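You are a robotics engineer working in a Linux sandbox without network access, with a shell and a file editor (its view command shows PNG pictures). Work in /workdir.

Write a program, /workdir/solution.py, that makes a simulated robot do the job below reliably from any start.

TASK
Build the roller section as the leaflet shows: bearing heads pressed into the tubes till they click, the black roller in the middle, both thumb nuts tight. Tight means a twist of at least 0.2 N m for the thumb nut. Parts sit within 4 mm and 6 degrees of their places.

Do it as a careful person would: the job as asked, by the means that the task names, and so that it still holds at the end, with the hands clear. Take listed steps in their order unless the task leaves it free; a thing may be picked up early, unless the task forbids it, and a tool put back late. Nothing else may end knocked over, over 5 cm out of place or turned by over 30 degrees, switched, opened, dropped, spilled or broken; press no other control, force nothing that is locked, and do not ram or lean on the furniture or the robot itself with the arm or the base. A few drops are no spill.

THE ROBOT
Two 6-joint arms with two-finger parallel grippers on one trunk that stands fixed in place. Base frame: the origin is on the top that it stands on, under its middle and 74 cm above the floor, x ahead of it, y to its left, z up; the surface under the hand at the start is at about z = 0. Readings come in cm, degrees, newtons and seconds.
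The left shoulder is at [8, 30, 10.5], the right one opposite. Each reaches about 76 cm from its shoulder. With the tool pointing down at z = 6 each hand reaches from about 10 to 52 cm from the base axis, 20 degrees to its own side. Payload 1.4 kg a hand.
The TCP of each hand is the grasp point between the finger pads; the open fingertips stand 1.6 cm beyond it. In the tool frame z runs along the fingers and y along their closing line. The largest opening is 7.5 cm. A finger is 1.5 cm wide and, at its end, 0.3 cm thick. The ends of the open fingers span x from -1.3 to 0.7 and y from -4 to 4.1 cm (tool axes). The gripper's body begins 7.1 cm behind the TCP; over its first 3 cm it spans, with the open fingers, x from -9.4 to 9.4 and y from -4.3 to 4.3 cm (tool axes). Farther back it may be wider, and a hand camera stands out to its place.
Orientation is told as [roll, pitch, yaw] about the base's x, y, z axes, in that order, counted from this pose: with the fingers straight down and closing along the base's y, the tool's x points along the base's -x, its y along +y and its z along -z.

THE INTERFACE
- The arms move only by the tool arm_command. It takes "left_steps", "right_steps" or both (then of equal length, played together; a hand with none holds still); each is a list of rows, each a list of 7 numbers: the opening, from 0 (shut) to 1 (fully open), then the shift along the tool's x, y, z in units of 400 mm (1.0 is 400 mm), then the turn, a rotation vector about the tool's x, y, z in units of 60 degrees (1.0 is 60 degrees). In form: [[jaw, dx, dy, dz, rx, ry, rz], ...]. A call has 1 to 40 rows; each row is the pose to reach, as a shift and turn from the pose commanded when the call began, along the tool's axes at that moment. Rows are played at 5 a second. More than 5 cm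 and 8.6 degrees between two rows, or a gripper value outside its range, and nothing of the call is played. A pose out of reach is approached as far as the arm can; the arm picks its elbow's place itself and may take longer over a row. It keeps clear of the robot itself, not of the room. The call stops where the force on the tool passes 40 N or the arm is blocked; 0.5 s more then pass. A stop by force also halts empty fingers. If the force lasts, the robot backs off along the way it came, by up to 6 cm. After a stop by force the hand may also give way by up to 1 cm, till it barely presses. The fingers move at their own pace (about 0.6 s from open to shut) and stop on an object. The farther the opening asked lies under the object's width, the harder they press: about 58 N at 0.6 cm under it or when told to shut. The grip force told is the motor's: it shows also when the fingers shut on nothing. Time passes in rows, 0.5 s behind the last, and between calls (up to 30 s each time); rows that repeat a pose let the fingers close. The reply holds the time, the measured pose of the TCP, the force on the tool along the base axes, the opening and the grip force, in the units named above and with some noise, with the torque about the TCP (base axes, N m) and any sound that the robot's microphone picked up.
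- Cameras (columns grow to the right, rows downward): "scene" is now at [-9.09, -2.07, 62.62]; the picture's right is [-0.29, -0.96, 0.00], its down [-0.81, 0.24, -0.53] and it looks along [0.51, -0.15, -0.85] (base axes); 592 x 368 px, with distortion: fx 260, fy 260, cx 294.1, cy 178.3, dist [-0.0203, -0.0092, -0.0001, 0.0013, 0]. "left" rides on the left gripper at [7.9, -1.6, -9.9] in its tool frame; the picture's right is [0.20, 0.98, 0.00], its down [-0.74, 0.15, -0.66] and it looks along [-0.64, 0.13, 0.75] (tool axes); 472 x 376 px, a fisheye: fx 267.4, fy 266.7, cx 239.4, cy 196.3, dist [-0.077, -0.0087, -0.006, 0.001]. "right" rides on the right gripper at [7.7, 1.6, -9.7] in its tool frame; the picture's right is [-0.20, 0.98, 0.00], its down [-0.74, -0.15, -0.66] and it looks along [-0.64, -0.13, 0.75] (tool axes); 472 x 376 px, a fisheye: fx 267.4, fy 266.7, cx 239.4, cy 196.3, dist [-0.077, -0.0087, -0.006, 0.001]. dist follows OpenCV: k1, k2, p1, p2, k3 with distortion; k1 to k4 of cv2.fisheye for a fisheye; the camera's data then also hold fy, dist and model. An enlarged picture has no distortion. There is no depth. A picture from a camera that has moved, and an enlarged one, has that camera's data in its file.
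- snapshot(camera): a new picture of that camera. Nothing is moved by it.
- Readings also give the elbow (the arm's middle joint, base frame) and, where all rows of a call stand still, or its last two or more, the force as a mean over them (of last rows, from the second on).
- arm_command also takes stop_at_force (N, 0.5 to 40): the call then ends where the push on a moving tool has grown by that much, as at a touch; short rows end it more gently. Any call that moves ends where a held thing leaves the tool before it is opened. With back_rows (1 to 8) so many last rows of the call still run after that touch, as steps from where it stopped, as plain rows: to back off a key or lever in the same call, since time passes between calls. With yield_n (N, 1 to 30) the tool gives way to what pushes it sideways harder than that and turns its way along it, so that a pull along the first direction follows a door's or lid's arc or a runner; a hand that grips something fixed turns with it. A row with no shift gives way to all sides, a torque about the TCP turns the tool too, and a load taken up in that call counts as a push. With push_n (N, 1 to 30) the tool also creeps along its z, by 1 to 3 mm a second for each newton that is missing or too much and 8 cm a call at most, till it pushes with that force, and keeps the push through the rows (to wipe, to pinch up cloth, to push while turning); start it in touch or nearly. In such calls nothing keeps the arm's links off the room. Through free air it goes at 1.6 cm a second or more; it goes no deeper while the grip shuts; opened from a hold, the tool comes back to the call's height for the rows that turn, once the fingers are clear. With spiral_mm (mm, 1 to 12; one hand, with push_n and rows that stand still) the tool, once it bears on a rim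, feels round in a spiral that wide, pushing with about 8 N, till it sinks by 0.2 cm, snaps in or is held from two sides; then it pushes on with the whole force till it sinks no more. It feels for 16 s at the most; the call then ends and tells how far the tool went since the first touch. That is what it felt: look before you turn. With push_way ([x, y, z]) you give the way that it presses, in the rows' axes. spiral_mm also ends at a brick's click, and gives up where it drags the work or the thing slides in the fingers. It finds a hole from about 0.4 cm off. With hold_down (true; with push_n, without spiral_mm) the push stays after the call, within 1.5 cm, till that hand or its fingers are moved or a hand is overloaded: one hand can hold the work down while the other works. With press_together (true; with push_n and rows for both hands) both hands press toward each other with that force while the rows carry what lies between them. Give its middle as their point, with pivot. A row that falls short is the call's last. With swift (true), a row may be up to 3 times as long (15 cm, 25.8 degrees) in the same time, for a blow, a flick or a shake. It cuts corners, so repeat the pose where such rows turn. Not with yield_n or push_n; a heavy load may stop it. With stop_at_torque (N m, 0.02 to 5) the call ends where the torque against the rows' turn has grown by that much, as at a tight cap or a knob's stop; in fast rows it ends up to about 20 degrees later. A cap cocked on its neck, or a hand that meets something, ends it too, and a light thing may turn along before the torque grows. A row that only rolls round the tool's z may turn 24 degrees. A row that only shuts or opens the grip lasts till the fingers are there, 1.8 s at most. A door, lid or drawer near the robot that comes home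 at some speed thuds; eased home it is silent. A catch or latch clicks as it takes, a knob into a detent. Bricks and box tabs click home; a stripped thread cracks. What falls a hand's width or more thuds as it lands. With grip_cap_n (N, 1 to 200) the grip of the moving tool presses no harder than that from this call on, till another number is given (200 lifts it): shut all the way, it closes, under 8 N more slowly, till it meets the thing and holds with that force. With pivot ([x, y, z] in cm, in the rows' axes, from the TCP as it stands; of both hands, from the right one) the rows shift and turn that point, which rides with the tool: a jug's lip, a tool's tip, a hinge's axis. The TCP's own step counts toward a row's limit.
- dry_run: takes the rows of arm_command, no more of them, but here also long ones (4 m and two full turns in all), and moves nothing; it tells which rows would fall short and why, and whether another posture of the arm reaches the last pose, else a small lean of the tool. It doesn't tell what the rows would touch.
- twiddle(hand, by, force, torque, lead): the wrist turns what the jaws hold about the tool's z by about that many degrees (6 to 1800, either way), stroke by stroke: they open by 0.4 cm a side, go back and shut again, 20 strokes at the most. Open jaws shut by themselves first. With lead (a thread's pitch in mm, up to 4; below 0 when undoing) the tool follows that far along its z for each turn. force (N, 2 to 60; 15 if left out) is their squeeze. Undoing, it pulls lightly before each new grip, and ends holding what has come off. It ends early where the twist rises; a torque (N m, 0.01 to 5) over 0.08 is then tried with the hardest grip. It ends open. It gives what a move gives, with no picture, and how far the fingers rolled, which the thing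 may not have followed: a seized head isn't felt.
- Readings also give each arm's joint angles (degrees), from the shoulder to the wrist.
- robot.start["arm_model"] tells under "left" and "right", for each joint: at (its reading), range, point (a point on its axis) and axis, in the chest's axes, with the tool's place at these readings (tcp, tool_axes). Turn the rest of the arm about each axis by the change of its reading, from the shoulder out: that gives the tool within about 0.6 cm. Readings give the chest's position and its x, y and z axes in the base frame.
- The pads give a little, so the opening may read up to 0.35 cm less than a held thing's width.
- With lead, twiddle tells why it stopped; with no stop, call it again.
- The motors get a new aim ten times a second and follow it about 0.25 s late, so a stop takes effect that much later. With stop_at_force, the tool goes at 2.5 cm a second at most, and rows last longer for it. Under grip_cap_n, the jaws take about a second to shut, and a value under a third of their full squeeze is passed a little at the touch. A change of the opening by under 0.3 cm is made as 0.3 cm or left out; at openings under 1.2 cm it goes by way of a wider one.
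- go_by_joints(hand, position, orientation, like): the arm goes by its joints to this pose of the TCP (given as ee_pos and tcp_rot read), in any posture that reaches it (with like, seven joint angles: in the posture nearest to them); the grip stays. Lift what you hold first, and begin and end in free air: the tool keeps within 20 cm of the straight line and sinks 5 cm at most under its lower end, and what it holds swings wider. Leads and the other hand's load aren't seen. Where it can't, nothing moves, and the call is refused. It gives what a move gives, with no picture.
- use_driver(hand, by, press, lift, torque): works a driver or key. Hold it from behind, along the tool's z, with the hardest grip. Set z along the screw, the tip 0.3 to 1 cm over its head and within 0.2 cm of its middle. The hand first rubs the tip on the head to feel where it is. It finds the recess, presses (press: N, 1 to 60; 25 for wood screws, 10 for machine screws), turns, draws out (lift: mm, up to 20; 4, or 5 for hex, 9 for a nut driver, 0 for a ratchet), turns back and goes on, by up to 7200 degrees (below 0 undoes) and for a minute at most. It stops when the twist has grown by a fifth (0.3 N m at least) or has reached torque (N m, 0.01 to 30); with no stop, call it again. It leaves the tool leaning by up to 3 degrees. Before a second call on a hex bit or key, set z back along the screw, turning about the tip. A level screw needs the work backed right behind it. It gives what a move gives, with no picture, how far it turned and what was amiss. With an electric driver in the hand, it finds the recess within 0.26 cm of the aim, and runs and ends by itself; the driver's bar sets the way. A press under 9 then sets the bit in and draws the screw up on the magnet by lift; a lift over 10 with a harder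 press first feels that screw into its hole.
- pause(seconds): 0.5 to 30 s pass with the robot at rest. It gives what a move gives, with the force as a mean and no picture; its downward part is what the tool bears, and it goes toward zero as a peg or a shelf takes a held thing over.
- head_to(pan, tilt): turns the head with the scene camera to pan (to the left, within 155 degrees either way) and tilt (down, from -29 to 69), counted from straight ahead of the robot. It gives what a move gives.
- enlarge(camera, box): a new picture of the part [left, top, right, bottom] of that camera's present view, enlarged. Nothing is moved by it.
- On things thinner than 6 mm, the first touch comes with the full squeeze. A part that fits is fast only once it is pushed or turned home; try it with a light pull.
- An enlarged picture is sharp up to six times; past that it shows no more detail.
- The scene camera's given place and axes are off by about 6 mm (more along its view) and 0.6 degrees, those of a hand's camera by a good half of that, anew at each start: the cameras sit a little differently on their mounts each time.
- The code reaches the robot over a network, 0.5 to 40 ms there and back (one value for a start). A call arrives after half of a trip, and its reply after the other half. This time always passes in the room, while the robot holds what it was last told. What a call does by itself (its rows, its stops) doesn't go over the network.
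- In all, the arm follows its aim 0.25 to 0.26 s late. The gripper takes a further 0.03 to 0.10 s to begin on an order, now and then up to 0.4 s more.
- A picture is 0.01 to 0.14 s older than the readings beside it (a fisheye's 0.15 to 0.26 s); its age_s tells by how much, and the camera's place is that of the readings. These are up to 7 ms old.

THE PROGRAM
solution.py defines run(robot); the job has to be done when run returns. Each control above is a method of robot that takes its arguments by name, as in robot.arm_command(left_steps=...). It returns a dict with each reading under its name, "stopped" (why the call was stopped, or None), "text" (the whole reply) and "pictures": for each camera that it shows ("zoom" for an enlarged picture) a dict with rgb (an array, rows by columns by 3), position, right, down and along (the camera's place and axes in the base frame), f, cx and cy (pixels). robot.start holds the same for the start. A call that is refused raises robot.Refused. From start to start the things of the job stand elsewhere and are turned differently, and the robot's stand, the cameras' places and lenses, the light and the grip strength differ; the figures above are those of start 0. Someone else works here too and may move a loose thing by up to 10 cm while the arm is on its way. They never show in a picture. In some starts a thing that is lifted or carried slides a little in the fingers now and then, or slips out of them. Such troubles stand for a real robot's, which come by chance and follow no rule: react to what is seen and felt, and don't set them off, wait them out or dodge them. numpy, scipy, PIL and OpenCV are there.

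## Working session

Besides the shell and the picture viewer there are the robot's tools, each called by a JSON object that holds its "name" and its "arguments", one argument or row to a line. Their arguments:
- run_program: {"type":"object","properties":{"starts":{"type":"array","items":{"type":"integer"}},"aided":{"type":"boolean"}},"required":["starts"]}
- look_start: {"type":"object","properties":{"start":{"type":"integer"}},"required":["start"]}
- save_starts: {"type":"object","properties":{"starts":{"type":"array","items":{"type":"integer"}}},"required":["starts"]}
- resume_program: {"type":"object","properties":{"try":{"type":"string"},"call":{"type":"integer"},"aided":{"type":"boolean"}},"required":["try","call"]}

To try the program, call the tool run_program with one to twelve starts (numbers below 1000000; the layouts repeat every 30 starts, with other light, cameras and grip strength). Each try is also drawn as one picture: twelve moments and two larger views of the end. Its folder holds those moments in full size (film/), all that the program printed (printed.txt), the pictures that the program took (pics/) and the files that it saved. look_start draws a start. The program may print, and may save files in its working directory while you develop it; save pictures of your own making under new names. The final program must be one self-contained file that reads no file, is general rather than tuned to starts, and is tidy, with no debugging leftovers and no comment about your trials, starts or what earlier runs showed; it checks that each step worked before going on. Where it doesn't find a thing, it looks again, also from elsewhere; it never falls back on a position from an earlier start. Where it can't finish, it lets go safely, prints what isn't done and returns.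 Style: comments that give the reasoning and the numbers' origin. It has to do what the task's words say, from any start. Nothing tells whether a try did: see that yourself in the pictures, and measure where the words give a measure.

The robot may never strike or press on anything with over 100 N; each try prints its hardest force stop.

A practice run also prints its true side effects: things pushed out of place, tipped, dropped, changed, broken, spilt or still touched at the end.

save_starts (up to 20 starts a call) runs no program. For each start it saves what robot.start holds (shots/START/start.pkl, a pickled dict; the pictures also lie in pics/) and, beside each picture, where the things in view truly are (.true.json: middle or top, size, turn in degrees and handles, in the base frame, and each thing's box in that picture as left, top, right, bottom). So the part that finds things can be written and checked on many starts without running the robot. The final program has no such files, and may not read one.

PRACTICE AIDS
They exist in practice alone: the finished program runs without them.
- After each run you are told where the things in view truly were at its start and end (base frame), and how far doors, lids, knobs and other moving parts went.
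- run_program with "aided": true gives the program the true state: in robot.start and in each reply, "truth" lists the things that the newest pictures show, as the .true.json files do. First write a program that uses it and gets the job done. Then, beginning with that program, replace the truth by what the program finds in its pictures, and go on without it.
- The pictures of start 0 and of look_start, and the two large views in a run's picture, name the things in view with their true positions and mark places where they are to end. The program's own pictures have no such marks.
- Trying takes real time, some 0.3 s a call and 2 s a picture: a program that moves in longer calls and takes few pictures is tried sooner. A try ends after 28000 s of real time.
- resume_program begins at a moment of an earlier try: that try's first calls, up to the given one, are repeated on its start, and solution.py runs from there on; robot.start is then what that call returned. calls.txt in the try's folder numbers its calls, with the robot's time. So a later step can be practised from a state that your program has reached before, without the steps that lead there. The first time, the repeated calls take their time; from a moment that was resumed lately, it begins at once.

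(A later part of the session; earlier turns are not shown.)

```bash
cd /workdir; awk -F'[][|]' -v a=60 -v b=345 '$2>=a && $2<=b' runs/034_start66/out.txt | grep -v settle | cut -c1-230
```

```text
[62|113] cal right 0.74 224 [-0.13  0.2   0.1   0.01  0.   -0.  ]
[65|120] cal right 0.72 256 [-0.14 -0.18  0.03 -0.01  0.   -0.  ]
[68|124] cal right 0.76 306 [ 0.03  0.11 -0.08  0.01 -0.   -0.  ]
[71|128] cal right 0.75 295 [-0.08  0.03  0.   -0.    0.    0.  ]
[71|128] errors right [-0.56  0.27  0.36  3.07  1.01 -1.54  1.81  0.32 -0.29 -0.22 -1.04 -0.   -0.32  0.12  0.11  0.25  0.16  0.19] 0.58
[80|136]   sight frame 0.77 0.84 377 [-0.09  0.01  0.16] 0.07 err[0.15 0.15 0.25] t0
[80|136] CHECKPOINT calibrated
[80|136] plans [12.06 10.36 11.38 13.37 10.86]
[80|136] pick right bearing head [ 44.24 -26.84   3.1 ] 0.80 40.00 [-0.17  0.    2.73] [ 0.17  0.   -0.98]
[83|153]   sight bearing head 0.98 0.76 147 [0.1  0.06 0.11] 0.22 err[0.35 0.12 0.11] t0
[86|158]   took bearing head 0.86 1.00 [-0.06 -0.02 -0.08]
[89|162]   sight bearing head 0.98 0.82 116 [ 0.01 -0.03 -0.09] 0.06 err[0.33 0.1  0.19] t1
[89|162] hover right bearing head 25.00 [16.   5.   1.4] [0. 0. 1.] [ 0.04  0.16 -0.99]
[92|172]   sight bearing head 0.98 0.95 116 [ 0.02 -0.01  0.02] 0.01 err[0.28 0.32 0.16] t1
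[97|182] pick left bearing head [15.91  4.86  2.  ] 1.48 17.56 [-0.77  0.    2.39] [ 0.77  0.   -0.64]
[101|202]   sight bearing head 0.91 0.94 156 [ 0.06 -0.15 -0.03] 0.33 err[0.27 0.11 0.07] t0
[104|208]   took bearing head 0.86 1.00 [ 0.01  0.04 -0.07]
[107|212]   sight bearing head 0.94 0.94 118 [ 0.03  0.05 -0.06] 0.26 err[0.38 0.16 0.06] t1
[107|212] hover left bearing head 17.75 [16.46  9.    2.43] [-0.97  0.    0.22] [ 0.51 -0.54 -0.67]
[110|223]   sight bearing head 0.94 0.88 118 [ 0.01 -0.02 -0.  ] 0.19 err[0.29 0.08 0.09] t77
[115|232] pick right bearing head [16.17  8.98  2.62] 0.65 7.45 [-0.34  0.    1.81] [ 0.98  0.   -0.17]
[119|250]   sight bearing head 0.96 0.95 141 [ 2.01  0.77 -0.14] 48.65 err[0.22 0.16 0.1 ] t29
[119|250] pick right bearing head [18.42  9.76  2.8 ] 4.55 8.07 [-0.94  0.    2.09] [ 0.94  0.   -0.34]
[122|255]   sight bearing head 0.54 0.00 70 [ 0.3  -2.11  1.45] 28.73 err[ 0.74 -1.88  1.6 ] t29
[125|261] found bearing head 1.05 [18.32  9.65  2.72] err[0.12 0.05 0.02] t29
[125|261] pick right bearing head [18.3   9.59  2.65] 2.97 8.07 [-0.94  0.    2.09] [ 0.94  0.   -0.34]
[128|265]   sight bearing head 0.58 0.40 69 [-0.03  0.42  0.1 ] 2.71 err[0.09 0.4  0.06] t29
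[131|268] found bearing head 1.04 [18.38  9.7   2.58] err[ 0.18  0.1  -0.12] t29
[131|268] pick right bearing head [18.39  9.73  2.63] 3.44 8.07 [-0.94  0.    2.09] [ 0.94  0.   -0.34]
[134|273]   sight bearing head 0.55 0.71 73 [-0.09 -0.12  0.07] 2.09 err[0.12 0.   0.01] t29
[139|280]   took bearing head 0.86 1.00 [ 0.05  0.07 -0.03]
[142|284]   sight bearing head 0.75 0.72 82 [ 0.02  0.02 -0.02] 0.26 err[0.33 0.14 0.08] t27
[142|284] pick left steel tube [33.08 14.19  3.7 ] 1.63 3.13 [0. 0. 3.] [-0.94  0.   -0.34]
[146|299]   sight steel tube 0.82 0.97 149 [ 0.05 -0.11  0.09] 0.23 err[0.34 0.08 0.09] t90
[149|305]   took steel tube 4.96 5.00 [-0.05 -0.07 -0.07]
[152|309]   sight steel tube 0.81 0.85 141 [ 0.   -0.01  0.  ] 0.25 err[0.37 0.09 0.14] t89
[152|309] hover left steel tube 2.41 [52.  23.   6.5] [0. 0. 1.] [ 0.25 -0.91 -0.34]
[155|319]   sight steel tube 0.78 0.30 141 [-0.01 -0.01 -0.01] 0.23 err[0.18 0.16 0.08] t1
[159|327] hover right bearing head 7.31 [52.03 23.05 12.96] [0.   0.01 1.  ] [ 0.66  0.67 -0.34]
[162|334]   sight bearing head 0.79 0.81 94 [0.04 0.01 0.05] 1.53 err[ 0.07  0.19 -0.05] t1
[162|334]   sight steel tube 0.94 1.00 38 [-0.05  0.05  0.02] 0.44 err[ 0.16  0.22 -0.02] t1
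[171|347]   sight bearing head 0.84 0.50 53 [ 0.03 -0.   -0.03] 1.33 err[ 0.15  0.17 -0.03] t1
[171|347]   descent bearing head [0.07 0.07 0.22] [-0.6, -1.2, 2.2]
[172|350]   > arm_command stops so far: 1 / stopped in row 4 (right hand): the arm was blocked; the commanded pose is now the measured one
[173|351]   > pause stops so far: 1
[173|351]   push 10 [52.05 23.18 13.26] [-0.6, -1.5, 0.4] 0
[174|354]   > arm_command stops so far: 1
[175|355]   > pause stops so far: 1
[176|355]   sight bearing head 0.87 0.65 57 [ 0.01 -0.03 -0.01] 0.27 err[0.16 0.14 0.25] t2
[176|355]   sight steel tube 0.87 1.00 37 [0.08 0.12 0.34] 1.64 err[0.31 0.26 0.37] t0
[177|359]   > arm_command stops so far: 1
[178|360]   > arm_command stops so far: 1
[179|361]   > arm_command stops so far: 1
[180|362]   > arm_command stops so far: 1
[181|363]   > arm_command stops so far: 1
[182|364]   > pause stops so far: 1
[183|364]   sight bearing head 0.91 0.81 90 [ 0.   -0.04 -0.01] 0.16 err[0.18 0.07 0.02] t1
[183|364]   sight steel tube 0.85 1.00 38 [-0.05 -0.05  0.11] 0.95 err[0.16 0.08 0.12] t0
[184|365]   > arm_command stops so far: 1
[185|366]   > arm_command stops so far: 1
[186|367]   > arm_command stops so far: 1
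[187|368]   > arm_command stops so far: 1
[188|369]   > arm_command stops so far: 1
[189|374]   > arm_command stops so far: 1
[190|375]   > pause stops so far: 1
[191|375]   sight bearing head 0.88 0.82 49 [0.04 0.01 0.01] 0.24 err[ 0.21  0.19 -0.08] t0
[191|375]   descent bearing head [0.04 0.08 0.02] [-0.6, 0.2, 1.2]
[192|377]   > arm_command stops so far: 2 / stopped in row 4 (right hand): the arm was blocked; the commanded pose is now the measured one
[193|378]   > pause stops so far: 2
[193|378]   push 10 [52.02 23.04 13.15] [-0.3, -0.9, 1.2] 0
[194|382]   > arm_command stops so far: 2
[195|383]   > pause stops so far: 2
[196|383]   sight bearing head 0.91 0.81 91 [-0.01 -0.04 -0.01] 0.18 err[0.13 0.08 0.2 ] t1
[196|383]   sight steel tube 0.88 1.00 73 [0.07 0.06 0.25] 1.78 err[0.29 0.2  0.28] t0
[197|385]   > arm_command stops so far: 2
[198|386]   > arm_command stops so far: 2
[199|387]   > arm_command stops so far: 2
[200|388]   > arm_command stops so far: 2
[201|389]   > arm_command stops so far: 2
[202|390]   > arm_command stops so far: 2
[203|396]   > arm_command stops so far: 2
[204|397]   > pause stops so far: 2
[205|397]   sight bearing head 0.85 0.48 53 [0.04 0.01 0.01] 0.24 err[0.14 0.21 0.2 ] t1
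[205|397]   descent bearing head [ 0.1  -0.03  0.15] [3.2, 3.1, -0.2]
[206|398]   > arm_command stops so far: 2
[206|398]   push 10 [51.69 23.02 12.74] [2.4, 1.9, 8.1] 0
[207|398] REFUSED arm_command row 1 steps farther than a row can; nothing moved
[207|398] SETBACK arm_command was refused: row 1 steps farther than a row can; nothing moved
[208|400]   > arm_command stops so far: 2
[209|404]   > arm_command stops so far: 2
[210|405]   > arm_command stops so far: 2
[211|408]   > arm_command stops so far: 2
[212|408]   > go_by_joints stops so far: 2
[213|414]   > arm_command stops so far: 2
[214|415]   > go_by_joints stops so far: 2
[215|421]   > arm_command stops so far: 2
[223|421]   sight frame 0.77 0.87 377 [-0.1   0.02  0.17] 0.07 err[0.15 0.15 0.26] t0
[223|421]   sight frame 0.90 1.00 84 [-0.43 -0.29  0.63] 1.26 err[ 9.41 34.16 -0.87] t0
[223|421]   sight black tube 0.95 1.00 135 [-0.02 -0.02  0.05] 0.10 err[0.19 0.15 0.12] t90
[223|421]   sight steel tube 0.82 0.86 133 [-0.01  0.    0.01] 0.09 err[0.28 0.18 0.06] t90
[223|421]   sight bearing head 0.76 0.90 99 [-0.03 -0.01  0.02] 0.88 err[0.14 0.03 0.02] t0
[223|421]   sight bearing head 0.77 1.00 152 [ 0.09 -0.08 -0.2 ] 0.49 err[ 0.26 -0.03 -0.23] t0
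[223|421]   sight bearing head 0.73 0.87 150 [ 0.14 -0.1  -0.19] 0.57 err[ 0.32 -0.05 -0.17] t0
[223|421]   sight bearing head 0.73 0.96 150 [ 0.13 -0.08 -0.19] 0.66 err[ 0.35 -0.02 -0.19] t0
[223|421]   sight bearing head 0.72 0.86 153 [ 0.09 -0.06 -0.11] 0.73 err[ 0.3  -0.01 -0.08] t0
[223|421]   sight thumb nut 0.95 1.00 75 [-0.09 -0.07  0.11] 0.62 err[0.16 0.21 0.12] t0
[223|421]   sight thumb nut 0.92 0.95 76 [-0.12 -0.13  0.2 ] 0.82 err[0.1  0.16 0.23] t0
[223|421]   sight frame 0.80 1.00 91 [ 0.11  0.04 -0.15] 0.40 err[ 4.29 26.68 -3.95] t0
[223|421] plans [ 8.93 12.06 10.36 11.38 13.35 10.86]
[223|421] hover left steel tube 9.21 [33.08 14.19  3.7 ] [-0.  1.  0.] [-0.01 -0.34 -0.94]
[224|432]   > arm_command stops so far: 2
[225|433]   > pause stops so far: 2
[226|433]   sight steel tube 0.81 0.86 144 [-0.01 -0.01  0.13] 3.31 err[0.25 0.13 0.09] t93
[227|436]   > arm_command stops so far: 2
[228|438]   > arm_command stops so far: 2
[229|439]   > arm_command stops so far: 2
[230|440]   > arm_command stops so far: 2
[231|443]   > arm_command stops so far: 2
[231|443] pick left steel tube [33.11 14.21  3.75] 2.62 5.38 [0.  0.  4.5] [ 0.98  0.   -0.17]
[232|450]   > arm_command stops so far: 2
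[233|451]   > pause stops so far: 2
[234|451]   sight steel tube 0.95 0.97 70 [-0.05  0.   -0.03] 0.11 err[0.26 0.12 0.02] t90
[235|453]   > arm_command stops so far: 2
[236|455]   > arm_command stops so far: 2
[237|456]   > arm_command stops so far: 2
[237|456]   took steel tube 4.90 5.00 [ 0.05 -0.09  0.01]
[238|459]   > arm_command stops so far: 2
[239|460]   > pause stops so far: 2
[240|460]   sight steel tube 0.85 0.87 58 [-0.02 -0.01 -0.46] 5.45 err[0.24 0.13 0.06] t84
[240|460] hover left steel tube 3.85 [44.  -1.   6.5] [0. 0. 1.] [ 0.68 -0.68 -0.26]
[241|468]   > arm_command stops so far: 2
[242|469]   > pause stops so far: 2
[243|469]   sight steel tube 0.89 0.71 63 [-0.    0.04 -0.03] 0.51 err[ 0.23  0.2  -0.11] t1
[244|471]   > arm_command stops so far: 2
[245|472]   > arm_command stops so far: 2
[246|475]   > arm_command stops so far: 2
[247|476]   > arm_command stops so far: 2
[247|476] hover right bearing head 6.19 [44.02 -1.02 12.71] [-0.  0.  1.] [-0.    0.94 -0.34]
[248|482]   > arm_command stops so far: 2
[249|483]   > pause stops so far: 2
[250|483]   sight bearing head 0.60 0.33 121 [0.02 0.46 0.02] 12.03 err[ 0.2   0.17 -0.03] t11
[250|483]   sight steel tube 0.88 0.64 34 [0.11 0.04 0.34] 0.26 err[0.28 0.27 0.05] t1
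[251|485]   > arm_command stops so far: 2
[252|486]   > arm_command stops so far: 2
[253|487]   > arm_command stops so far: 2
[254|488]   > arm_command stops so far: 2
[255|489]   > arm_command stops so far: 2
[256|490]   > arm_command stops so far: 2
[257|494]   > arm_command stops so far: 2
[258|494]   > pause stops so far: 2
[259|494]   sight bearing head 0.68 0.25 104 [0.16 0.42 0.03] 11.75 err[ 0.2   0.36 -0.11] t14
[259|494]   descent bearing head [0.06 1.1  1.31] [-0.3, -4.9, 7.1]
[260|501]   > arm_command stops so far: 2
[261|502]   > pause stops so far: 2
[262|502]   sight bearing head 0.77 0.63 121 [0.01 0.02 0.01] 0.16 err[0.23 0.14 0.08] t0
[262|502]   sight steel tube 0.52 0.75 62 [ 1.63  4.14 -0.47] 3.24 err[ 1.69  4.19 -0.74] t1
[262|502] SETBACK the steel tube is not where it should be
[263|504]   > arm_command stops so far: 2
[264|506]   > arm_command stops so far: 2
[265|508]   > arm_command stops so far: 2
[266|511]   > arm_command stops so far: 2
[267|511] REFUSED go_by_joints it found no way there; nothing moved
[268|516]   > arm_command stops so far: 2
[269|517]   > go_by_joints stops so far: 2
[270|522]   > arm_command stops so far: 2
[278|522]   sight frame 0.76 0.84 377 [-0.09  0.01  0.16] 0.06 err[0.15 0.15 0.25] t0
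[278|522]   sight frame 0.89 1.00 84 [-0.38 -0.26  0.56] 1.39 err[ 9.46 34.18 -0.94] t0
[278|522]   sight black tube 0.95 1.00 135 [-0.03 -0.02  0.04] 0.06 err[0.18 0.15 0.11] t90
[278|522]   sight steel tube 0.85 0.85 133 [-0.01  0.    0.  ] 0.09 err[0.27 0.18 0.05] t90
[278|522]   sight bearing head 0.77 0.87 98 [-0.03 -0.01  0.02] 0.77 err[0.13 0.03 0.03] t0
[278|522]   sight bearing head 0.78 1.00 152 [ 0.09 -0.07 -0.2 ] 0.48 err[ 0.26 -0.03 -0.22] t0
[278|522]   sight bearing head 0.73 0.87 150 [ 0.14 -0.1  -0.2 ] 0.54 err[ 0.33 -0.05 -0.17] t0
[278|522]   sight bearing head 0.74 0.96 150 [ 0.14 -0.08 -0.21] 0.61 err[ 0.35 -0.02 -0.2 ] t0
[278|522]   sight bearing head 0.71 0.88 153 [ 0.09 -0.06 -0.11] 0.66 err[ 0.29 -0.   -0.08] t0
[278|522]   sight thumb nut 0.94 1.00 75 [-0.1  -0.07  0.12] 0.87 err[0.15 0.2  0.12] t0
[278|522]   sight thumb nut 0.89 0.95 76 [-0.13 -0.12  0.2 ] 0.25 err[0.09 0.16 0.23] t0
[278|522]   sight frame 0.78 1.00 91 [ 0.07  0.02 -0.11] 0.31 err[ 4.25 26.66 -3.91] t0
[278|522] plans [ 8.93 12.06 10.36 11.38 13.35 10.86]
[278|522] hover left steel tube 4.08 [44.  -1.   6.5] [0. 0. 1.] [ 0.68 -0.68 -0.27]
[279|534]   > arm_command stops so far: 2
[280|535]   > pause stops so far: 2
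[281|535]   sight steel tube 0.88 0.67 63 [-0.    0.05  0.  ] 0.65 err[ 0.21  0.23 -0.15] t2
[282|537]   > arm_command stops so far: 2
[283|538]   > arm_command stops so far: 2
[284|539]   > arm_command stops so far: 2
[285|541]   > arm_command stops so far: 2
[286|543]   > arm_command stops so far: 2
[286|543] hover right bearing head 5.45 [43.9  -0.99 12.74] [-0.  0.  1.] [ 0.01  0.85 -0.52]
[287|543]   > go_by_joints stops so far: 2
[288|549]   > arm_command stops so far: 2
[289|550]   > pause stops so far: 2
[290|550]   sight bearing head 0.79 0.63 120 [ 0.03  0.03 -0.  ] 0.15 err[0.21 0.16 0.15] t1
[290|550]   sight steel tube 0.51 0.59 60 [0.41 0.51 0.3 ] 0.94 err[0.54 0.79 0.04] t1
[290|550] SETBACK the steel tube is not where it should be
[291|552]   > arm_command stops so far: 2
[292|554]   > arm_command stops so far: 2
[293|555]   > arm_command stops so far: 2
[294|558]   > arm_command stops so far: 2
[295|558] REFUSED go_by_joints it found no way there; nothing moved
[296|564]   > arm_command stops so far: 2
[297|565]   > go_by_joints stops so far: 2
[298|569]   > arm_command stops so far: 2
[306|569]   sight frame 0.76 0.84 377 [-0.1   0.02  0.19] 0.09 err[0.14 0.15 0.28] t0
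[306|569]   sight frame 0.90 1.00 84 [-0.41 -0.28  0.6 ] 1.35 err[ 9.43 34.17 -0.9 ] t0
[306|569]   sight black tube 0.95 1.00 135 [-0.03 -0.02  0.04] 0.06 err[0.17 0.15 0.11] t90
[306|569]   sight steel tube 0.82 0.85 134 [-0.   -0.   -0.01] 0.14 err[0.28 0.18 0.04] t90
[306|569]   sight bearing head 0.77 0.90 98 [-0.02 -0.02  0.  ] 0.80 err[0.14 0.02 0.01] t0
[306|569]   sight bearing head 0.77 1.00 152 [ 0.09 -0.07 -0.2 ] 0.47 err[ 0.26 -0.03 -0.22] t0
[306|569]   sight bearing head 0.73 0.89 150 [ 0.14 -0.1  -0.2 ] 0.53 err[ 0.32 -0.05 -0.17] t0
[306|569]   sight bearing head 0.74 0.96 150 [ 0.13 -0.08 -0.19] 0.66 err[ 0.34 -0.02 -0.19] t0
[306|569]   sight bearing head 0.71 0.86 153 [ 0.1  -0.06 -0.12] 0.77 err[ 0.31 -0.01 -0.09] t0
[306|569]   sight thumb nut 0.95 1.00 75 [-0.11 -0.06  0.13] 1.21 err[0.14 0.2  0.13] t0
[306|569]   sight thumb nut 0.93 0.92 76 [-0.14 -0.14  0.22] 0.80 err[0.08 0.15 0.24] t0
[306|569]   sight frame 0.80 1.00 91 [ 0.07  0.02 -0.11] 0.31 err[ 4.25 26.66 -3.91] t0
[306|569] plans [ 8.93 12.06 10.36 11.38 13.35 10.86]
[306|569] hover left steel tube 4.03 [44.  -1.   6.5] [0. 0. 1.] [ 0.68 -0.69 -0.26]
[307|581]   > arm_command stops so far: 2
[308|582]   > pause stops so far: 2
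[309|582]   sight steel tube 0.90 0.69 63 [0.01 0.04 0.01] 0.48 err[ 0.27  0.3  -0.11] t1
[310|585]   > arm_command stops so far: 2
[311|586]   > arm_command stops so far: 2
[312|587]   > arm_command stops so far: 2
[313|590]   > arm_command stops so far: 2
[314|591]   > arm_command stops so far: 2
[314|591] hover right bearing head 5.40 [44.02 -1.01 12.75] [-0.01  0.01  1.  ] [ 0.    0.85 -0.53]
[315|592]   > go_by_joints stops so far: 2
[316|597]   > arm_command stops so far: 2
[317|598]   > pause stops so far: 2
[318|598]   sight bearing head 0.80 0.65 120 [ 0.03 -0.03 -0.  ] 0.11 err[0.25 0.2  0.21] t2
[318|598]   sight steel tube 0.67 0.35 56 [0.23 0.22 0.43] 0.48 err[0.37 0.35 0.16] t1
[319|600]   > arm_command stops so far: 2
[320|602]   > arm_command stops so far: 2
[321|602]   > arm_command stops so far: 2
[322|603]   > arm_command stops so far: 2
[323|607]   > arm_command stops so far: 2
[324|608]   > pause stops so far: 2
[325|608]   sight bearing head 0.69 0.35 105 [ 0.03  0.04 -0.  ] 0.10 err[0.15 0.18 0.17] t2
[325|608]   descent bearing head [-0.09 -0.08  0.53] [1.6, -0.3, 1.6]
[326|610]   > arm_command stops so far: 2
[326|610]   push 10 [44.05 -1.16 13.08] [2.3, 0.4, 7.9] 0
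[327|611]   > arm_command stops so far: 2
[327|611]   push 18 [43.87 -1.21 12.57] [-0.7, -0.6, 18.2] 0
[328|612]   > arm_command heard: snap / stops so far: 2
[328|612]   push 24 [43.71 -1.29 11.69] [-0.7, -2.0, 24.4] 1
[329|615]   > arm_command stops so far: 2
[330|616]   > arm_command stops so far: 2
[331|619]   > arm_command stops so far: 2
[332|625]   > arm_command stops so far: 2
[333|629]   > arm_command stops so far: 2
[334|630]   > pause stops so far: 2
[335|630]   sight steel tube 0.79 0.72 76 [-0.03  0.06 -0.01] 0.73 err[0.22 0.08 1.17] t1
[335|630] CHECKPOINT pressed
[335|630] plans [5.3  9.37 9.72 9.07 9.94 9.7 ]
[335|630] hover left steel tube 3.67 [33.08 14.19  3.7 ] [-0.  1.  0.] [ 0.   -0.25 -0.97]
[336|641]   > arm_command stops so far: 2
[337|642]   > pause stops so far: 2
[338|642]   sight steel tube 0.84 0.86 76 [-0.02  0.02 -0.  ] 0.54 err[0.29 1.32 0.05] t90
[339|644]   > arm_command stops so far: 2
[340|645]   > arm_command stops so far: 2
[341|648]   > arm_command stops so far: 2
[342|649]   > arm_command stops so far: 2
[343|650]   > arm_command stops so far: 2
[344|653]   > arm_command stops so far: 2
[344|653] pick right bearing head [ 40.3  -35.15   3.13] 0.81 3.75 [-0.5   0.    2.62] [ 0.5   0.   -0.87]
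[345|658]   > arm_command stops so far: 2
```

```bash
cd /workdir; cat src/p5b*.py; cat tmp/k6.py; cat dev/dbg.py; cat dev/x0.py dev/x12.py
```

```text
# ---------------------------------------------------------------- the loose parts and how to hold them

ANY_TURN = spin(Z, np.arange(0, 360, 15) * DEG)


class Grasps:
    """Tool poses in a thing's frame, with the thing's width there and how poor a hold each gives."""

    def __init__(self, poses, widths, costs):
        self.poses, self.widths, self.costs = np.array(poses), np.array(widths), np.array(costs)

    def only(self, keep):
        return Grasps(self.poses[keep], self.widths[keep], self.costs[keep])


def grasps_on(shape, seats, tilts):
    """Grasps across the z axis at seats (z, width, roll, cost), where no other step of the shape is in the way.

    Tilt 0 comes from +z; a positive tilt lowers the camera's side. A narrow thing may be held nearer to the
    fingertips, which are 1.6 cm beyond the TCP; these have to pass the axis of a round one.
    """
    rows, depths = [], np.array([0, .35, .7, 1, 1.3] + [1.6, 2] * (not shape.round.any()))
    for z, width, roll, cost in seats:
        finger = FINGER + (0, width / 2 + .03, 0, 0)
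        balls = np.vstack([finger, finger * (1, -1, 1, 1), PALM + (0, 0, 0, .5)])
        for tilt in tilts:
            poses = spin(Z, roll * DEG) @ pose(z * Z, (180 - tilt) * DEG * Y) @ pose(np.outer(-depths, Z))
            free = (shape.distance(carry(poses @ pose(.25 * Z), balls[:, :3])) > balls[:, 3]).all(1)
            rows += [(poses[i], width, cost + .8 * depths[i] ** 2) for i in np.flatnonzero(free)[:1 if width > 4.8 else None]]
    return Grasps(*zip(*rows))


class Kind:
    """A sort of loose part: its weight, the ways it may lie, its turns onto itself about z, and its grasps.

    `rests` are the ways in which it may be put down on the bare top, each with a cost if it could roll.
    """

    def __init__(self, name, shape, weight, ways, rests, seats, tilts, turns=ANY_TURN):
        self.name, self.weight, self.ways, self.rests, self.turns = name, weight, ways, rests, turns
        self.grasps = grasps_on(shape, seats, tilts)
        self.doubt = spread((.7, .7, .6), 3 if shape.size > 10 else 11)     # of a match in the survey


ALL_ROUND = np.arange(-170, 181, 10)
ACROSS = ALL_ROUND[np.abs(np.abs(ALL_ROUND) - 90) <= 40]
FLIPS = spin(X, np.array([0, np.pi]))
HEAD_WEIGHT = .3
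KINDS = {
    HEAD: Kind('bearing head', HEAD, HEAD_WEIGHT, attitudes((0, 35, 77, 132, 180), 30),
               [([pose()], 0), (attitudes((77,), 90), 8)],
               [(1.75, 2 * AXLE_RADIUS, 0, 0), (FLANGE / 2, 5, 0, 1), (-.8, 4.48, 0, 1)], ALL_ROUND),
    NUT: Kind('thumb nut', NUT, .1, attitudes(range(0, 181, 30), 30),
              [([pose()], 0), (attitudes((90,), 90), 8)], [(1.25, 2 * NUT_RADIUS, 0, 0)], ALL_ROUND),
    GUIDE: Kind('side guide', GUIDE, 1., attitudes((90,), 3, 180, (0, 90)), [(attitudes((90,), 45, 180), 0)],
                [(z, width, roll, (z / 5) ** 2) for z in (-6, -3.75, -2, 0, 2, 3.75, 6)
                 for width, roll in ((1.8, 0), (2.4, 90))], ACROSS, spin(Z, np.array([0, np.pi])))}
for name, shapes, weight in (('steel tube', STEEL, 2.9), ('black tube', BLACK, 1.5)):
    for heads, shape in enumerate(shapes):
        KINDS[shape] = Kind(name, shape, weight + heads * HEAD_WEIGHT, attitudes((90, 0), 5, 360 if heads == 1 else 180),
                            [(attitudes((90,), 90), 6)],
                            [(z, 2 * TUBE_RADIUS, 0, (z / 3.5) ** 2) for z in np.arange(-4.5, 5, 1.5)], ACROSS)


exec(open('/workdir/tmp/w.py').read())
R=Run(sys.argv[1]); ims=[]
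for n in map(int,sys.argv[2:]):
    fs=[f for f in R.fits if f['n']==n]; v=R.view(fs[0]['view']); im=np.ascontiguousarray(v.rgb[...,::-1].copy()); k=800/im.shape[1]; im=cv2.resize(im,None,fx=k,fy=k,interpolation=cv2.INTER_CUBIC)
    done=set()
    for f in fs:
        if f['shape'] in done: continue
        done.add(f['shape'])
        for p in v.project(f['T'],v.edges(R.shape(f['shape']),f['T'],[O(R.shape(a),T) for a,T in f['others'] if a])[0]): cv2.circle(im,(int((p[0]+.5)*k),int((p[1]+.5)*k)),1,(255,0,255) if len(done)==1 else (0,0,255),-1)
    ims.append(im)
sheet(ims,cols=2)
# ---- development only
import pickle as _pk, time as _tm, traceback as _tb
np.set_printoptions(precision=2,suppress=True,linewidth=220)
_out=open('out.txt','w'); _S={'t':0,'n':0,'truth':None,'p':0}; _LOG=[]; _VIEWS=[]; _FITS=[]
def note(*a):
    _out.write(f"[{_S['n']}|{_S['t']:.0f}] "+' '.join(f'{x:.2f}' if isinstance(x,(float,np.floating)) else str(x) for x in a)+'\n'); _out.flush()
class _Proxy:
    def __init__(s,robot): s._r=robot; s.start=robot.start; s.Refused=robot.Refused; _LOG.append(('start',{},_strip(robot.start))); _S['truth']=robot.start.get('truth')
    def __getattr__(s,name):
        def f(**k):
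            _S['n']+=1
            try: r=getattr(s._r,name)(**k)
            except s.Refused as e:
                note('REFUSED',name,str(e)[:300]); _LOG.append((name,k,{'refused':str(e)})); raise
            _S['t']=r.get('time_s',_S['t']); _S['truth']=r.get('truth',_S['truth']); _LOG.append((name,k,_strip(r)))
            ex=[l for l in r['text'].split('\n') if l and not l.startswith(('left_','right_','time_s','chest','head pan')) and 'joints allow a turn' not in l]
            _S['p']+=len(r.get('pictures') or {})
            if name not in('snapshot','enlarge') and ex and not (len(ex)==1 and len(ex[0])<0): note('  >',name,' / '.join(ex)[:400])
            return r
        return f
def _strip(r): return {k:({c:{a:(b.shape if a=='rgb' else b) for a,b in p.items()} for c,p in v.items()} if k=='pictures' else v) for k,v in r.items()}
_vi=View.__init__
def _vinit(s,picture,T,balls=np.zeros((0,4))):
    _vi(s,picture,T,balls); s.id=len(_VIEWS); p=dict(picture)
    if 'position' not in p: cv2.imwrite(f'survey{s.id}.png',p['rgb'][...,::-1]); p['rgb']=f'survey{s.id}.png'
    else: p['rgb']=_S['p']
    _VIEWS.append((p,T,balls.astype(np.float32)))
View.__init__=_vinit
for _k,_l in (('STEEL',STEEL),('BLACK',BLACK)):
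    for _i,_s in enumerate(_l): _s.key=f'{_k}[{_i}]'
for _k in ('FRAME','HEAD','GUIDE','NUT','BOARD','BLOCK','STUD_END','LEAFLET','LEAFLET_FOOT'): globals()[_k].key=_k
def true_of(thing,T=None):
    m=carry(thing.T if T is None else T,thing.shape.middle[None])[0]; n={'steel tube':'steel','black tube':'rubber'}.get(thing.kind.name,thing.kind.name) if thing.kind else 'roller frame'
    c=[t for t in _S['truth'] or [] if n in t['name'] and 'centre' in t]
    return (min(c,key=lambda t:norm(np.array(t['centre'])-m)),m) if c else (None,m)
def true_error(thing,T=None):
    t,m=true_of(thing,T)
    return '' if t is None else f"err{(m-t['centre']).round(2)} t{t['tilt']}"
class _P(_pk.Pickler):
    def persistent_id(s,o):
        if isinstance(o,Shape) and hasattr(o,'key'): return o.key
        if isinstance(o,_Proxy): return 'robot'
def checkpoint(job,label=''):
    r=job.reply; job.reply={k:v for k,v in r.items() if k!='pictures'}; note('CHECKPOINT',label)
    with open(f"ck{_S['n']}.pkl",'wb') as f: _P(f).dump(job)
    job.reply=r
def restore(robot,blob):
    import io,base64,zlib
    class U(_pk.Unpickler):
        def persistent_load(s,k): return robot if k=='robot' else eval(k)
        def find_class(s,m,n): return globals()[n] if isinstance(globals().get(n),type) and not m.startswith(('numpy','scipy')) else super().find_class(m,n)
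    return U(io.BytesIO(zlib.decompress(base64.b64decode(blob)))).load()
import sys as _sys,types as _ty
_m=_sys.modules['_sol']=_ty.ModuleType('_sol')
for _k,_v in list(globals().items()):
    if isinstance(_v,type) and _v.__module__==globals().get('__name__','builtins'): _v.__module__='_sol'; setattr(_m,_k,_v)
def _name(shape):
    if isinstance(shape,Assembly): return f'ASM({len(shape.parts)-1})'
    return getattr(shape,'key',None) or next((k for k,v in globals().items() if v is shape),None)
_fit=fit
def fit(view,shape,guess,cov,others=(),search=True):
    s=_fit(view,shape,guess,cov,others,search)
    if isinstance(_VIEWS[view.id][0]['rgb'],int): _FITS.append(dict(view=view.id,n=_S['n'],shape=_name(shape),guess=guess,cov=cov,others=[(_name(o.shape),o.T) for o in others],T=s.T,edges=s.edges,colour=s.colour,count=s.count,search=search))
    return s
_EXTRA={'follow':[]}
_follow=Arm.follow
def _f(s,path,pace=1.,force=0*Z):
    w0=s.way.copy(); _follow(s,path,pace,force); q=s.q()
    _EXTRA['follow'].append(dict(n=_S['n'],hand=s.hand,q0=path[0],goal=path[-1],q=q,way=s.way.copy(),way0=w0,burden=s.burden(q),load=s.load(q),lag=s.aim-s.motors,trim=s.trim.copy(),pace=pace,force=force,sure=s.aim_sure,
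        held=s.held.name if s.held else '',miss=gap(s.true.forward(q),s.true.forward(path[-1])),last=path[-1]-refined(path)[-4:][0],by=_sys._getframe(1).f_code.co_name))
Arm.follow=_f
RESUME=globals().get('RESUME')
_run=run
def run(robot):
    t=_tm.time()
    try: _run(_Proxy(robot))
    except BaseException: note(_tb.format_exc()); print(_tb.format_exc()[-600:])
    finally:
        note('real',_tm.time()-t,'cpu',_tm.process_time()); _pk.dump(dict(log=_LOG,views=_VIEWS,fits=_FITS,extra=_EXTRA),open('dbg.pkl','wb'))
def run(robot):
    c=restore(robot,RESUME); c.__class__=Job; c.right.opening=0; c.recover_aims(); c.heard=''
    c.lose(min(c.all_of(STEEL[0]),key=lambda t:t.T[0,3]))
    c.take_stock(); note([ (t.name,t.middle()) for t in c.things],len(c.missing))
    c.missing+=[NUT,HEAD,GUIDE,BLACK[0],STEEL[1],STEEL[2]]; c.take_stock()
```

```bash
cd /workdir; ls runs/034_start66/ | head -50; cat tmp/w.py; cat tmp/fake.py
```

```text
calls.txt
ck335.pkl
ck47.pkl
ck80.pkl
dbg.pkl
film
film.png
out.txt
pics
printed.txt
solution.py
survey0.png
survey18.png
survey42.png
survey50.png
survey53.png
survey65.png
survey68.png
survey71.png
survey74.png
survey77.png
survey80.png
survey85.png
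survey9.png
import sys,pickle,json,time,glob
for f in sorted(glob.glob('/workdir/src/p[0-9]*.py')): exec(compile(open(f).read(),f,'exec'))
src=open('/workdir/tmp/v.py').read(); exec(src[src.index('np.set_print'):])
def note(*a): print(*[f'{x:.2f}' if isinstance(x,(float,np.floating)) else x for x in a])
class Run:
    def __init__(s,name):
        s.dir=glob.glob(f'/workdir/runs/{name}*')[0] if not glob.glob(f'/workdir/runs/{name}') else f'/workdir/runs/{name}'; d=pickle.load(open(s.dir+'/dbg.pkl','rb')); s.__dict__.update(d); s.start=int(s.dir.split('start')[1].split('_')[0])
    def picture(s,i):
        p=dict(s.views[i][0]); n=p['rgb']
        f=s.dir+'/'+n if isinstance(n,str) else sorted((f for f in glob.glob(f'{s.dir}/pics/*.png') if '/000_' not in f),key=lambda f:int(f.split('/')[-1].split('_')[0]))[n-1]
        p['rgb']=cv2.imread(f)[...,::-1].copy(); return p
    def view(s,i): return View(s.picture(i),*s.views[i][1:])
    def start_reply(s):
        r=dict(s.log[0][2]); r['pictures']={c:dict(p,rgb=np.zeros(p['rgb'],np.uint8)) for c,p in r['pictures'].items()}; return r
    def cell(s):
        class R: start=s.start_reply(); Refused=KeyError
        return Cell(R)
    def shape(s,n): return eval(n)
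    def show(s,f,size=450,**k):
        v=s.view(f['view']); return overlay(v,[(s.shape(f['shape']),f['T'])],others=[O(s.shape(n),T) for n,T in f['others'] if n],size=size,label=f"{f['n']} {f['shape']} {f['edges']:.2f} {f['colour']:.2f} {f['count']}",**k)
def tiles_of(d,first=0,n=8):
    fs=sorted(glob.glob(d+'/pics/*_zoom.png'),key=lambda f:int(f.split('/')[-1].split('_')[0]))[first:first+n]
    return [dict(json.load(open(f[:-3]+'json')),rgb=cv2.imread(f)[...,::-1].copy()) for f in fs]
def surveys(names):
    for name in names:
        d=f'/workdir/runs/{name}'; t=tiles_of(d); R=Run(name); yield R.start,View(stitched(t),camera_pose(t[0]),R.views[0][2])
SURVEYS=['013_start0','013_start2','013_start8','013_start14','013_start17','013_start18','012_start13']

def ASM(n): return Assembly([(FRAME,pose())]+[st[1:] for st in STEPS[:n]])
import re
def run_surveys(R):
    """(view index, last call before, steps done, frame pose)"""
    txt=open(R.dir+'/out.txt').read(); done=[(int(a),int(b)) for a,b in re.findall(r"\[(\d+)\|\d+\] CHECKPOINT done (\d)",txt)]
    fr=re.findall(r"\[(\d+)\|\d+\] frame [\d.]+ \[(.*?)\] \[(.*?)\]",txt); calls=[]; k=0
    for i,(n,a,r) in enumerate(R.log):
        if n=='enlarge' and a['camera']=='scene':
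            k+=1
            if k%8==0: calls.append(i)
    idx=[i for i,v in enumerate(R.views) if isinstance(v[0]['rgb'],str)]; out=[]
    for i,n in zip(idx,calls):
        f=[f for f in fr if int(f[0])<=n]; p,x=(np.array(a.split(),float) for a in f[-1][1:])
        out.append((i,n,max([0]+[b for a,b in done if a<n]),pose(p*(1,1,0),np.arctan2(x[1],x[0])*Z)))
    return out
exec(open('/workdir/tmp/w.py').read())
import traceback
VERB=len(sys.argv)==2; LOG=[]
_note=note
def note(*a):
    if a[0] in("pick","hover","hand over","plans","strokes","prod"): LOG.append(a)
    if VERB and 'settle' not in str(a[0]) and 'sight' not in str(a[0]): _note(f'[{F.t:.0f}]',*a)
def true_error(*a): return ''
def checkpoint(*a): pass
class Fake:
    Refused=KeyError
    def __init__(s,start):
        s.start=start; s.r=dict(start,stopped=None,text=''); s.t=0; s.n=0
    def put(s,a,q):
        T=a.read.forward(q); s.r=dict(s.r); s.r[a.hand+'_ee_pos']=T[:3,3]; s.r[a.hand+'_tcp_rot']=Rotation.from_matrix(T[:3,:3]*(-1,1,-1)).as_euler('xyz',degrees=True); s.r['heard']=''
    def arm_command(s,left_steps=None,right_steps=None,**k):
        a=c.left if left_steps else c.right; rows=np.array(left_steps or right_steps); s.t+=.5+.2*len(rows); s.n+=1
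        T=a.read.forward(a.aim)@pose(rows[-1,1:4]*40,rows[-1,4:]*60*DEG); q=a.read.backward(T); q=q-a.load(q)/STIFFNESS
        if not s.pushing: s.put(a,q)
        w=rows[-1,0]*OPEN; s.r[a.hand+'_grip_width']=w if w>0 else s.w.get(a.hand,0)-.15 if a.held or sys._getframe(3).f_code.co_name=='jaws' else 0
        if s.pushing: s.r=dict(s.r,heard='snap')
        return s.r
    pushing=False; w={}
    def go_by_joints(s,**k): return s.r
    def pause(s,seconds): s.t+=1; return s.r
FRICTION*=0; LOAD_FRICTION*=0; SAG*=0; PLAY[:]=1e-7
_take=Hands.take
def take(s,arm,thing,grasp,width): F.w[arm.hand]=width; _take(s,arm,thing,grasp,width)
Hands.take=take
_push=Arm.push
def push(s,*a,**k):
    F.pushing=True; r=_push(s,*a,**k); F.pushing=False; return r
Arm.push=push
Cell.sight=lambda s,view,thing,cov,enough=0: Sight(thing.T,cov,1,1,99)
def lay_nut(s,shape,seat):
    tip = s.frame.T @ shifted(seat, (STUD_TOP - GUIDE_TOP) * Z)
    goal = Goal(tip @ KINDS[shape].turns, s.arms, 1.6, off_upright(6))
    arm = s.fetch(s.handiest(shape, goal), goal); T=s.hover(arm, goal); LOG.append(('pick',arm.hand,'deg',0,angle(arm.tool()[:3,2],-Z)/DEG))
    s.press_on(arm,shifted(T,-.6*Z),T,shape.ends); return arm
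Job.lay_nut=lay_nut
def stroke(s,arm,path,drags):
    arm.follow(path[:3]); s.held=None; return 2,True
Job.stroke=stroke
_ps=Job.plan_strokes
def ps(s,nut,T,arms):
    for a in arms: F.w[a.hand]=2.62
    return _ps(s,nut,T,arms)
Job.plan_strokes=ps
def look(s,arm,box=None): F.t+=1; return 1
Cell.look=look
def build(s):
    global c,F
    F=Fake(pickle.load(open(f'/workdir/shots/{s}/start.pkl','rb'))); c=Job(F); th=[]
    for a in c.arms: a.true.foot=nudged(a.read.foot,np.array([.5,0,0,0,-1*DEG,0]))
    for t in truth(s):
        if 'size' not in t: continue
        sh,T=tpose(t)
        if sh is None or any(x.shape is sh and norm(x.T[:3,3]-T[:3,3])<1 for x in th): continue
        if t['tilt']>5 and sh in(HEAD,NUT,GUIDE):
            m=np.array(t['centre']); ax=Z if sh is not GUIDE or t['tilt']<45 else None
            axis=spin(Z,RANDOM.uniform(0,6.3))[:3,0] if sh is not GUIDE else T[:3,2] if t['tilt']>45 else T[:3,1]
            T=pose(m)@spin(axis,t['tilt']*DEG)@pose(-m)@T
        th.append(Thing(sh,T))
    c.frame=[t for t in th if t.shape is FRAME][0]
    if c.frame.T[:3,0]@(1,-.3,0)<0: c.frame.T=c.frame.T@spin(Z,np.pi)
    B=[t for t in th if t.shape is BLACK[0]][0].T[:3,3]*(1,1,0); o=B-(29.9,14,0)
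    th=[t for t in th if t.shape is not BOARD]+[Thing(BOARD,pose(o+(37.3,19.8,0))),Thing(BOARD,pose(o+(37.5,-35.5,0))),Thing(BLOCK,pose(o+(43,28,1.2))),Thing(LEAFLET,pose(o+(54.8,-8,0),LEAFLET_LEAN*DEG*Y))]
    c.things=th; c.missing=[]; c.leaflet=th.pop(); [c.note_cradle(t) for t in th if t.shape in(STEEL[0],BLACK[0])]
    inv=pickle.load(open('/workdir/tmp/inv0.pkl','rb')); c.clutter=[Cloud(b+np.r_[o,0]) for b in inv['clutter']]
    g=np.array([(x,y,0,9.) for x in range(8,50,2) for y in range(-40,40,2)]); c.bare=g
    for a in c.arms: F.put(a,np.array([105*a.side,15,-5,62,0,0])*DEG); a.aim=np.array([105*a.side,15,-5,62,0,0])*DEG
    c.call('pause',seconds=1); return c
def brief():
    o=[]
    for a in LOG:
        if a[0]=='prod': o.append(f'P{a[1][0].upper()}{a[2]:.1f}'); continue
        if a[0]=='strokes': o.append(f'@{a[1][0].upper()}{a[2]:.0f}/{a[3]:.0f}'); continue
        o.append('|' if a[0]=='plans' else f"{dict(pick='^',hover='v').get(a[0],'>>')}{a[1][0].upper()}{a[2].split()[-1][0]}{a[4] if a[0]=='pick' else a[3]:.0f}")
    LOG.clear(); return ' '.join(o)
for s in map(int,sys.argv[1:]):
    c=build(s); t=time.time()
    try:
        while c.done<7:
            c.next_step(); LOG.append(('plans',))
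            for a in c.arms: a.park()
        e='ok'
    except Setback as x: e='SETBACK '+str(x)
    except Exception: e=traceback.format_exc()[-900:]
    print(s,e,f'sim {F.t:.0f} cpu {time.time()-t:.0f} mem {__import__("resource").getrusage(0).ru_maxrss>>10}',brief(),flush=True)
```

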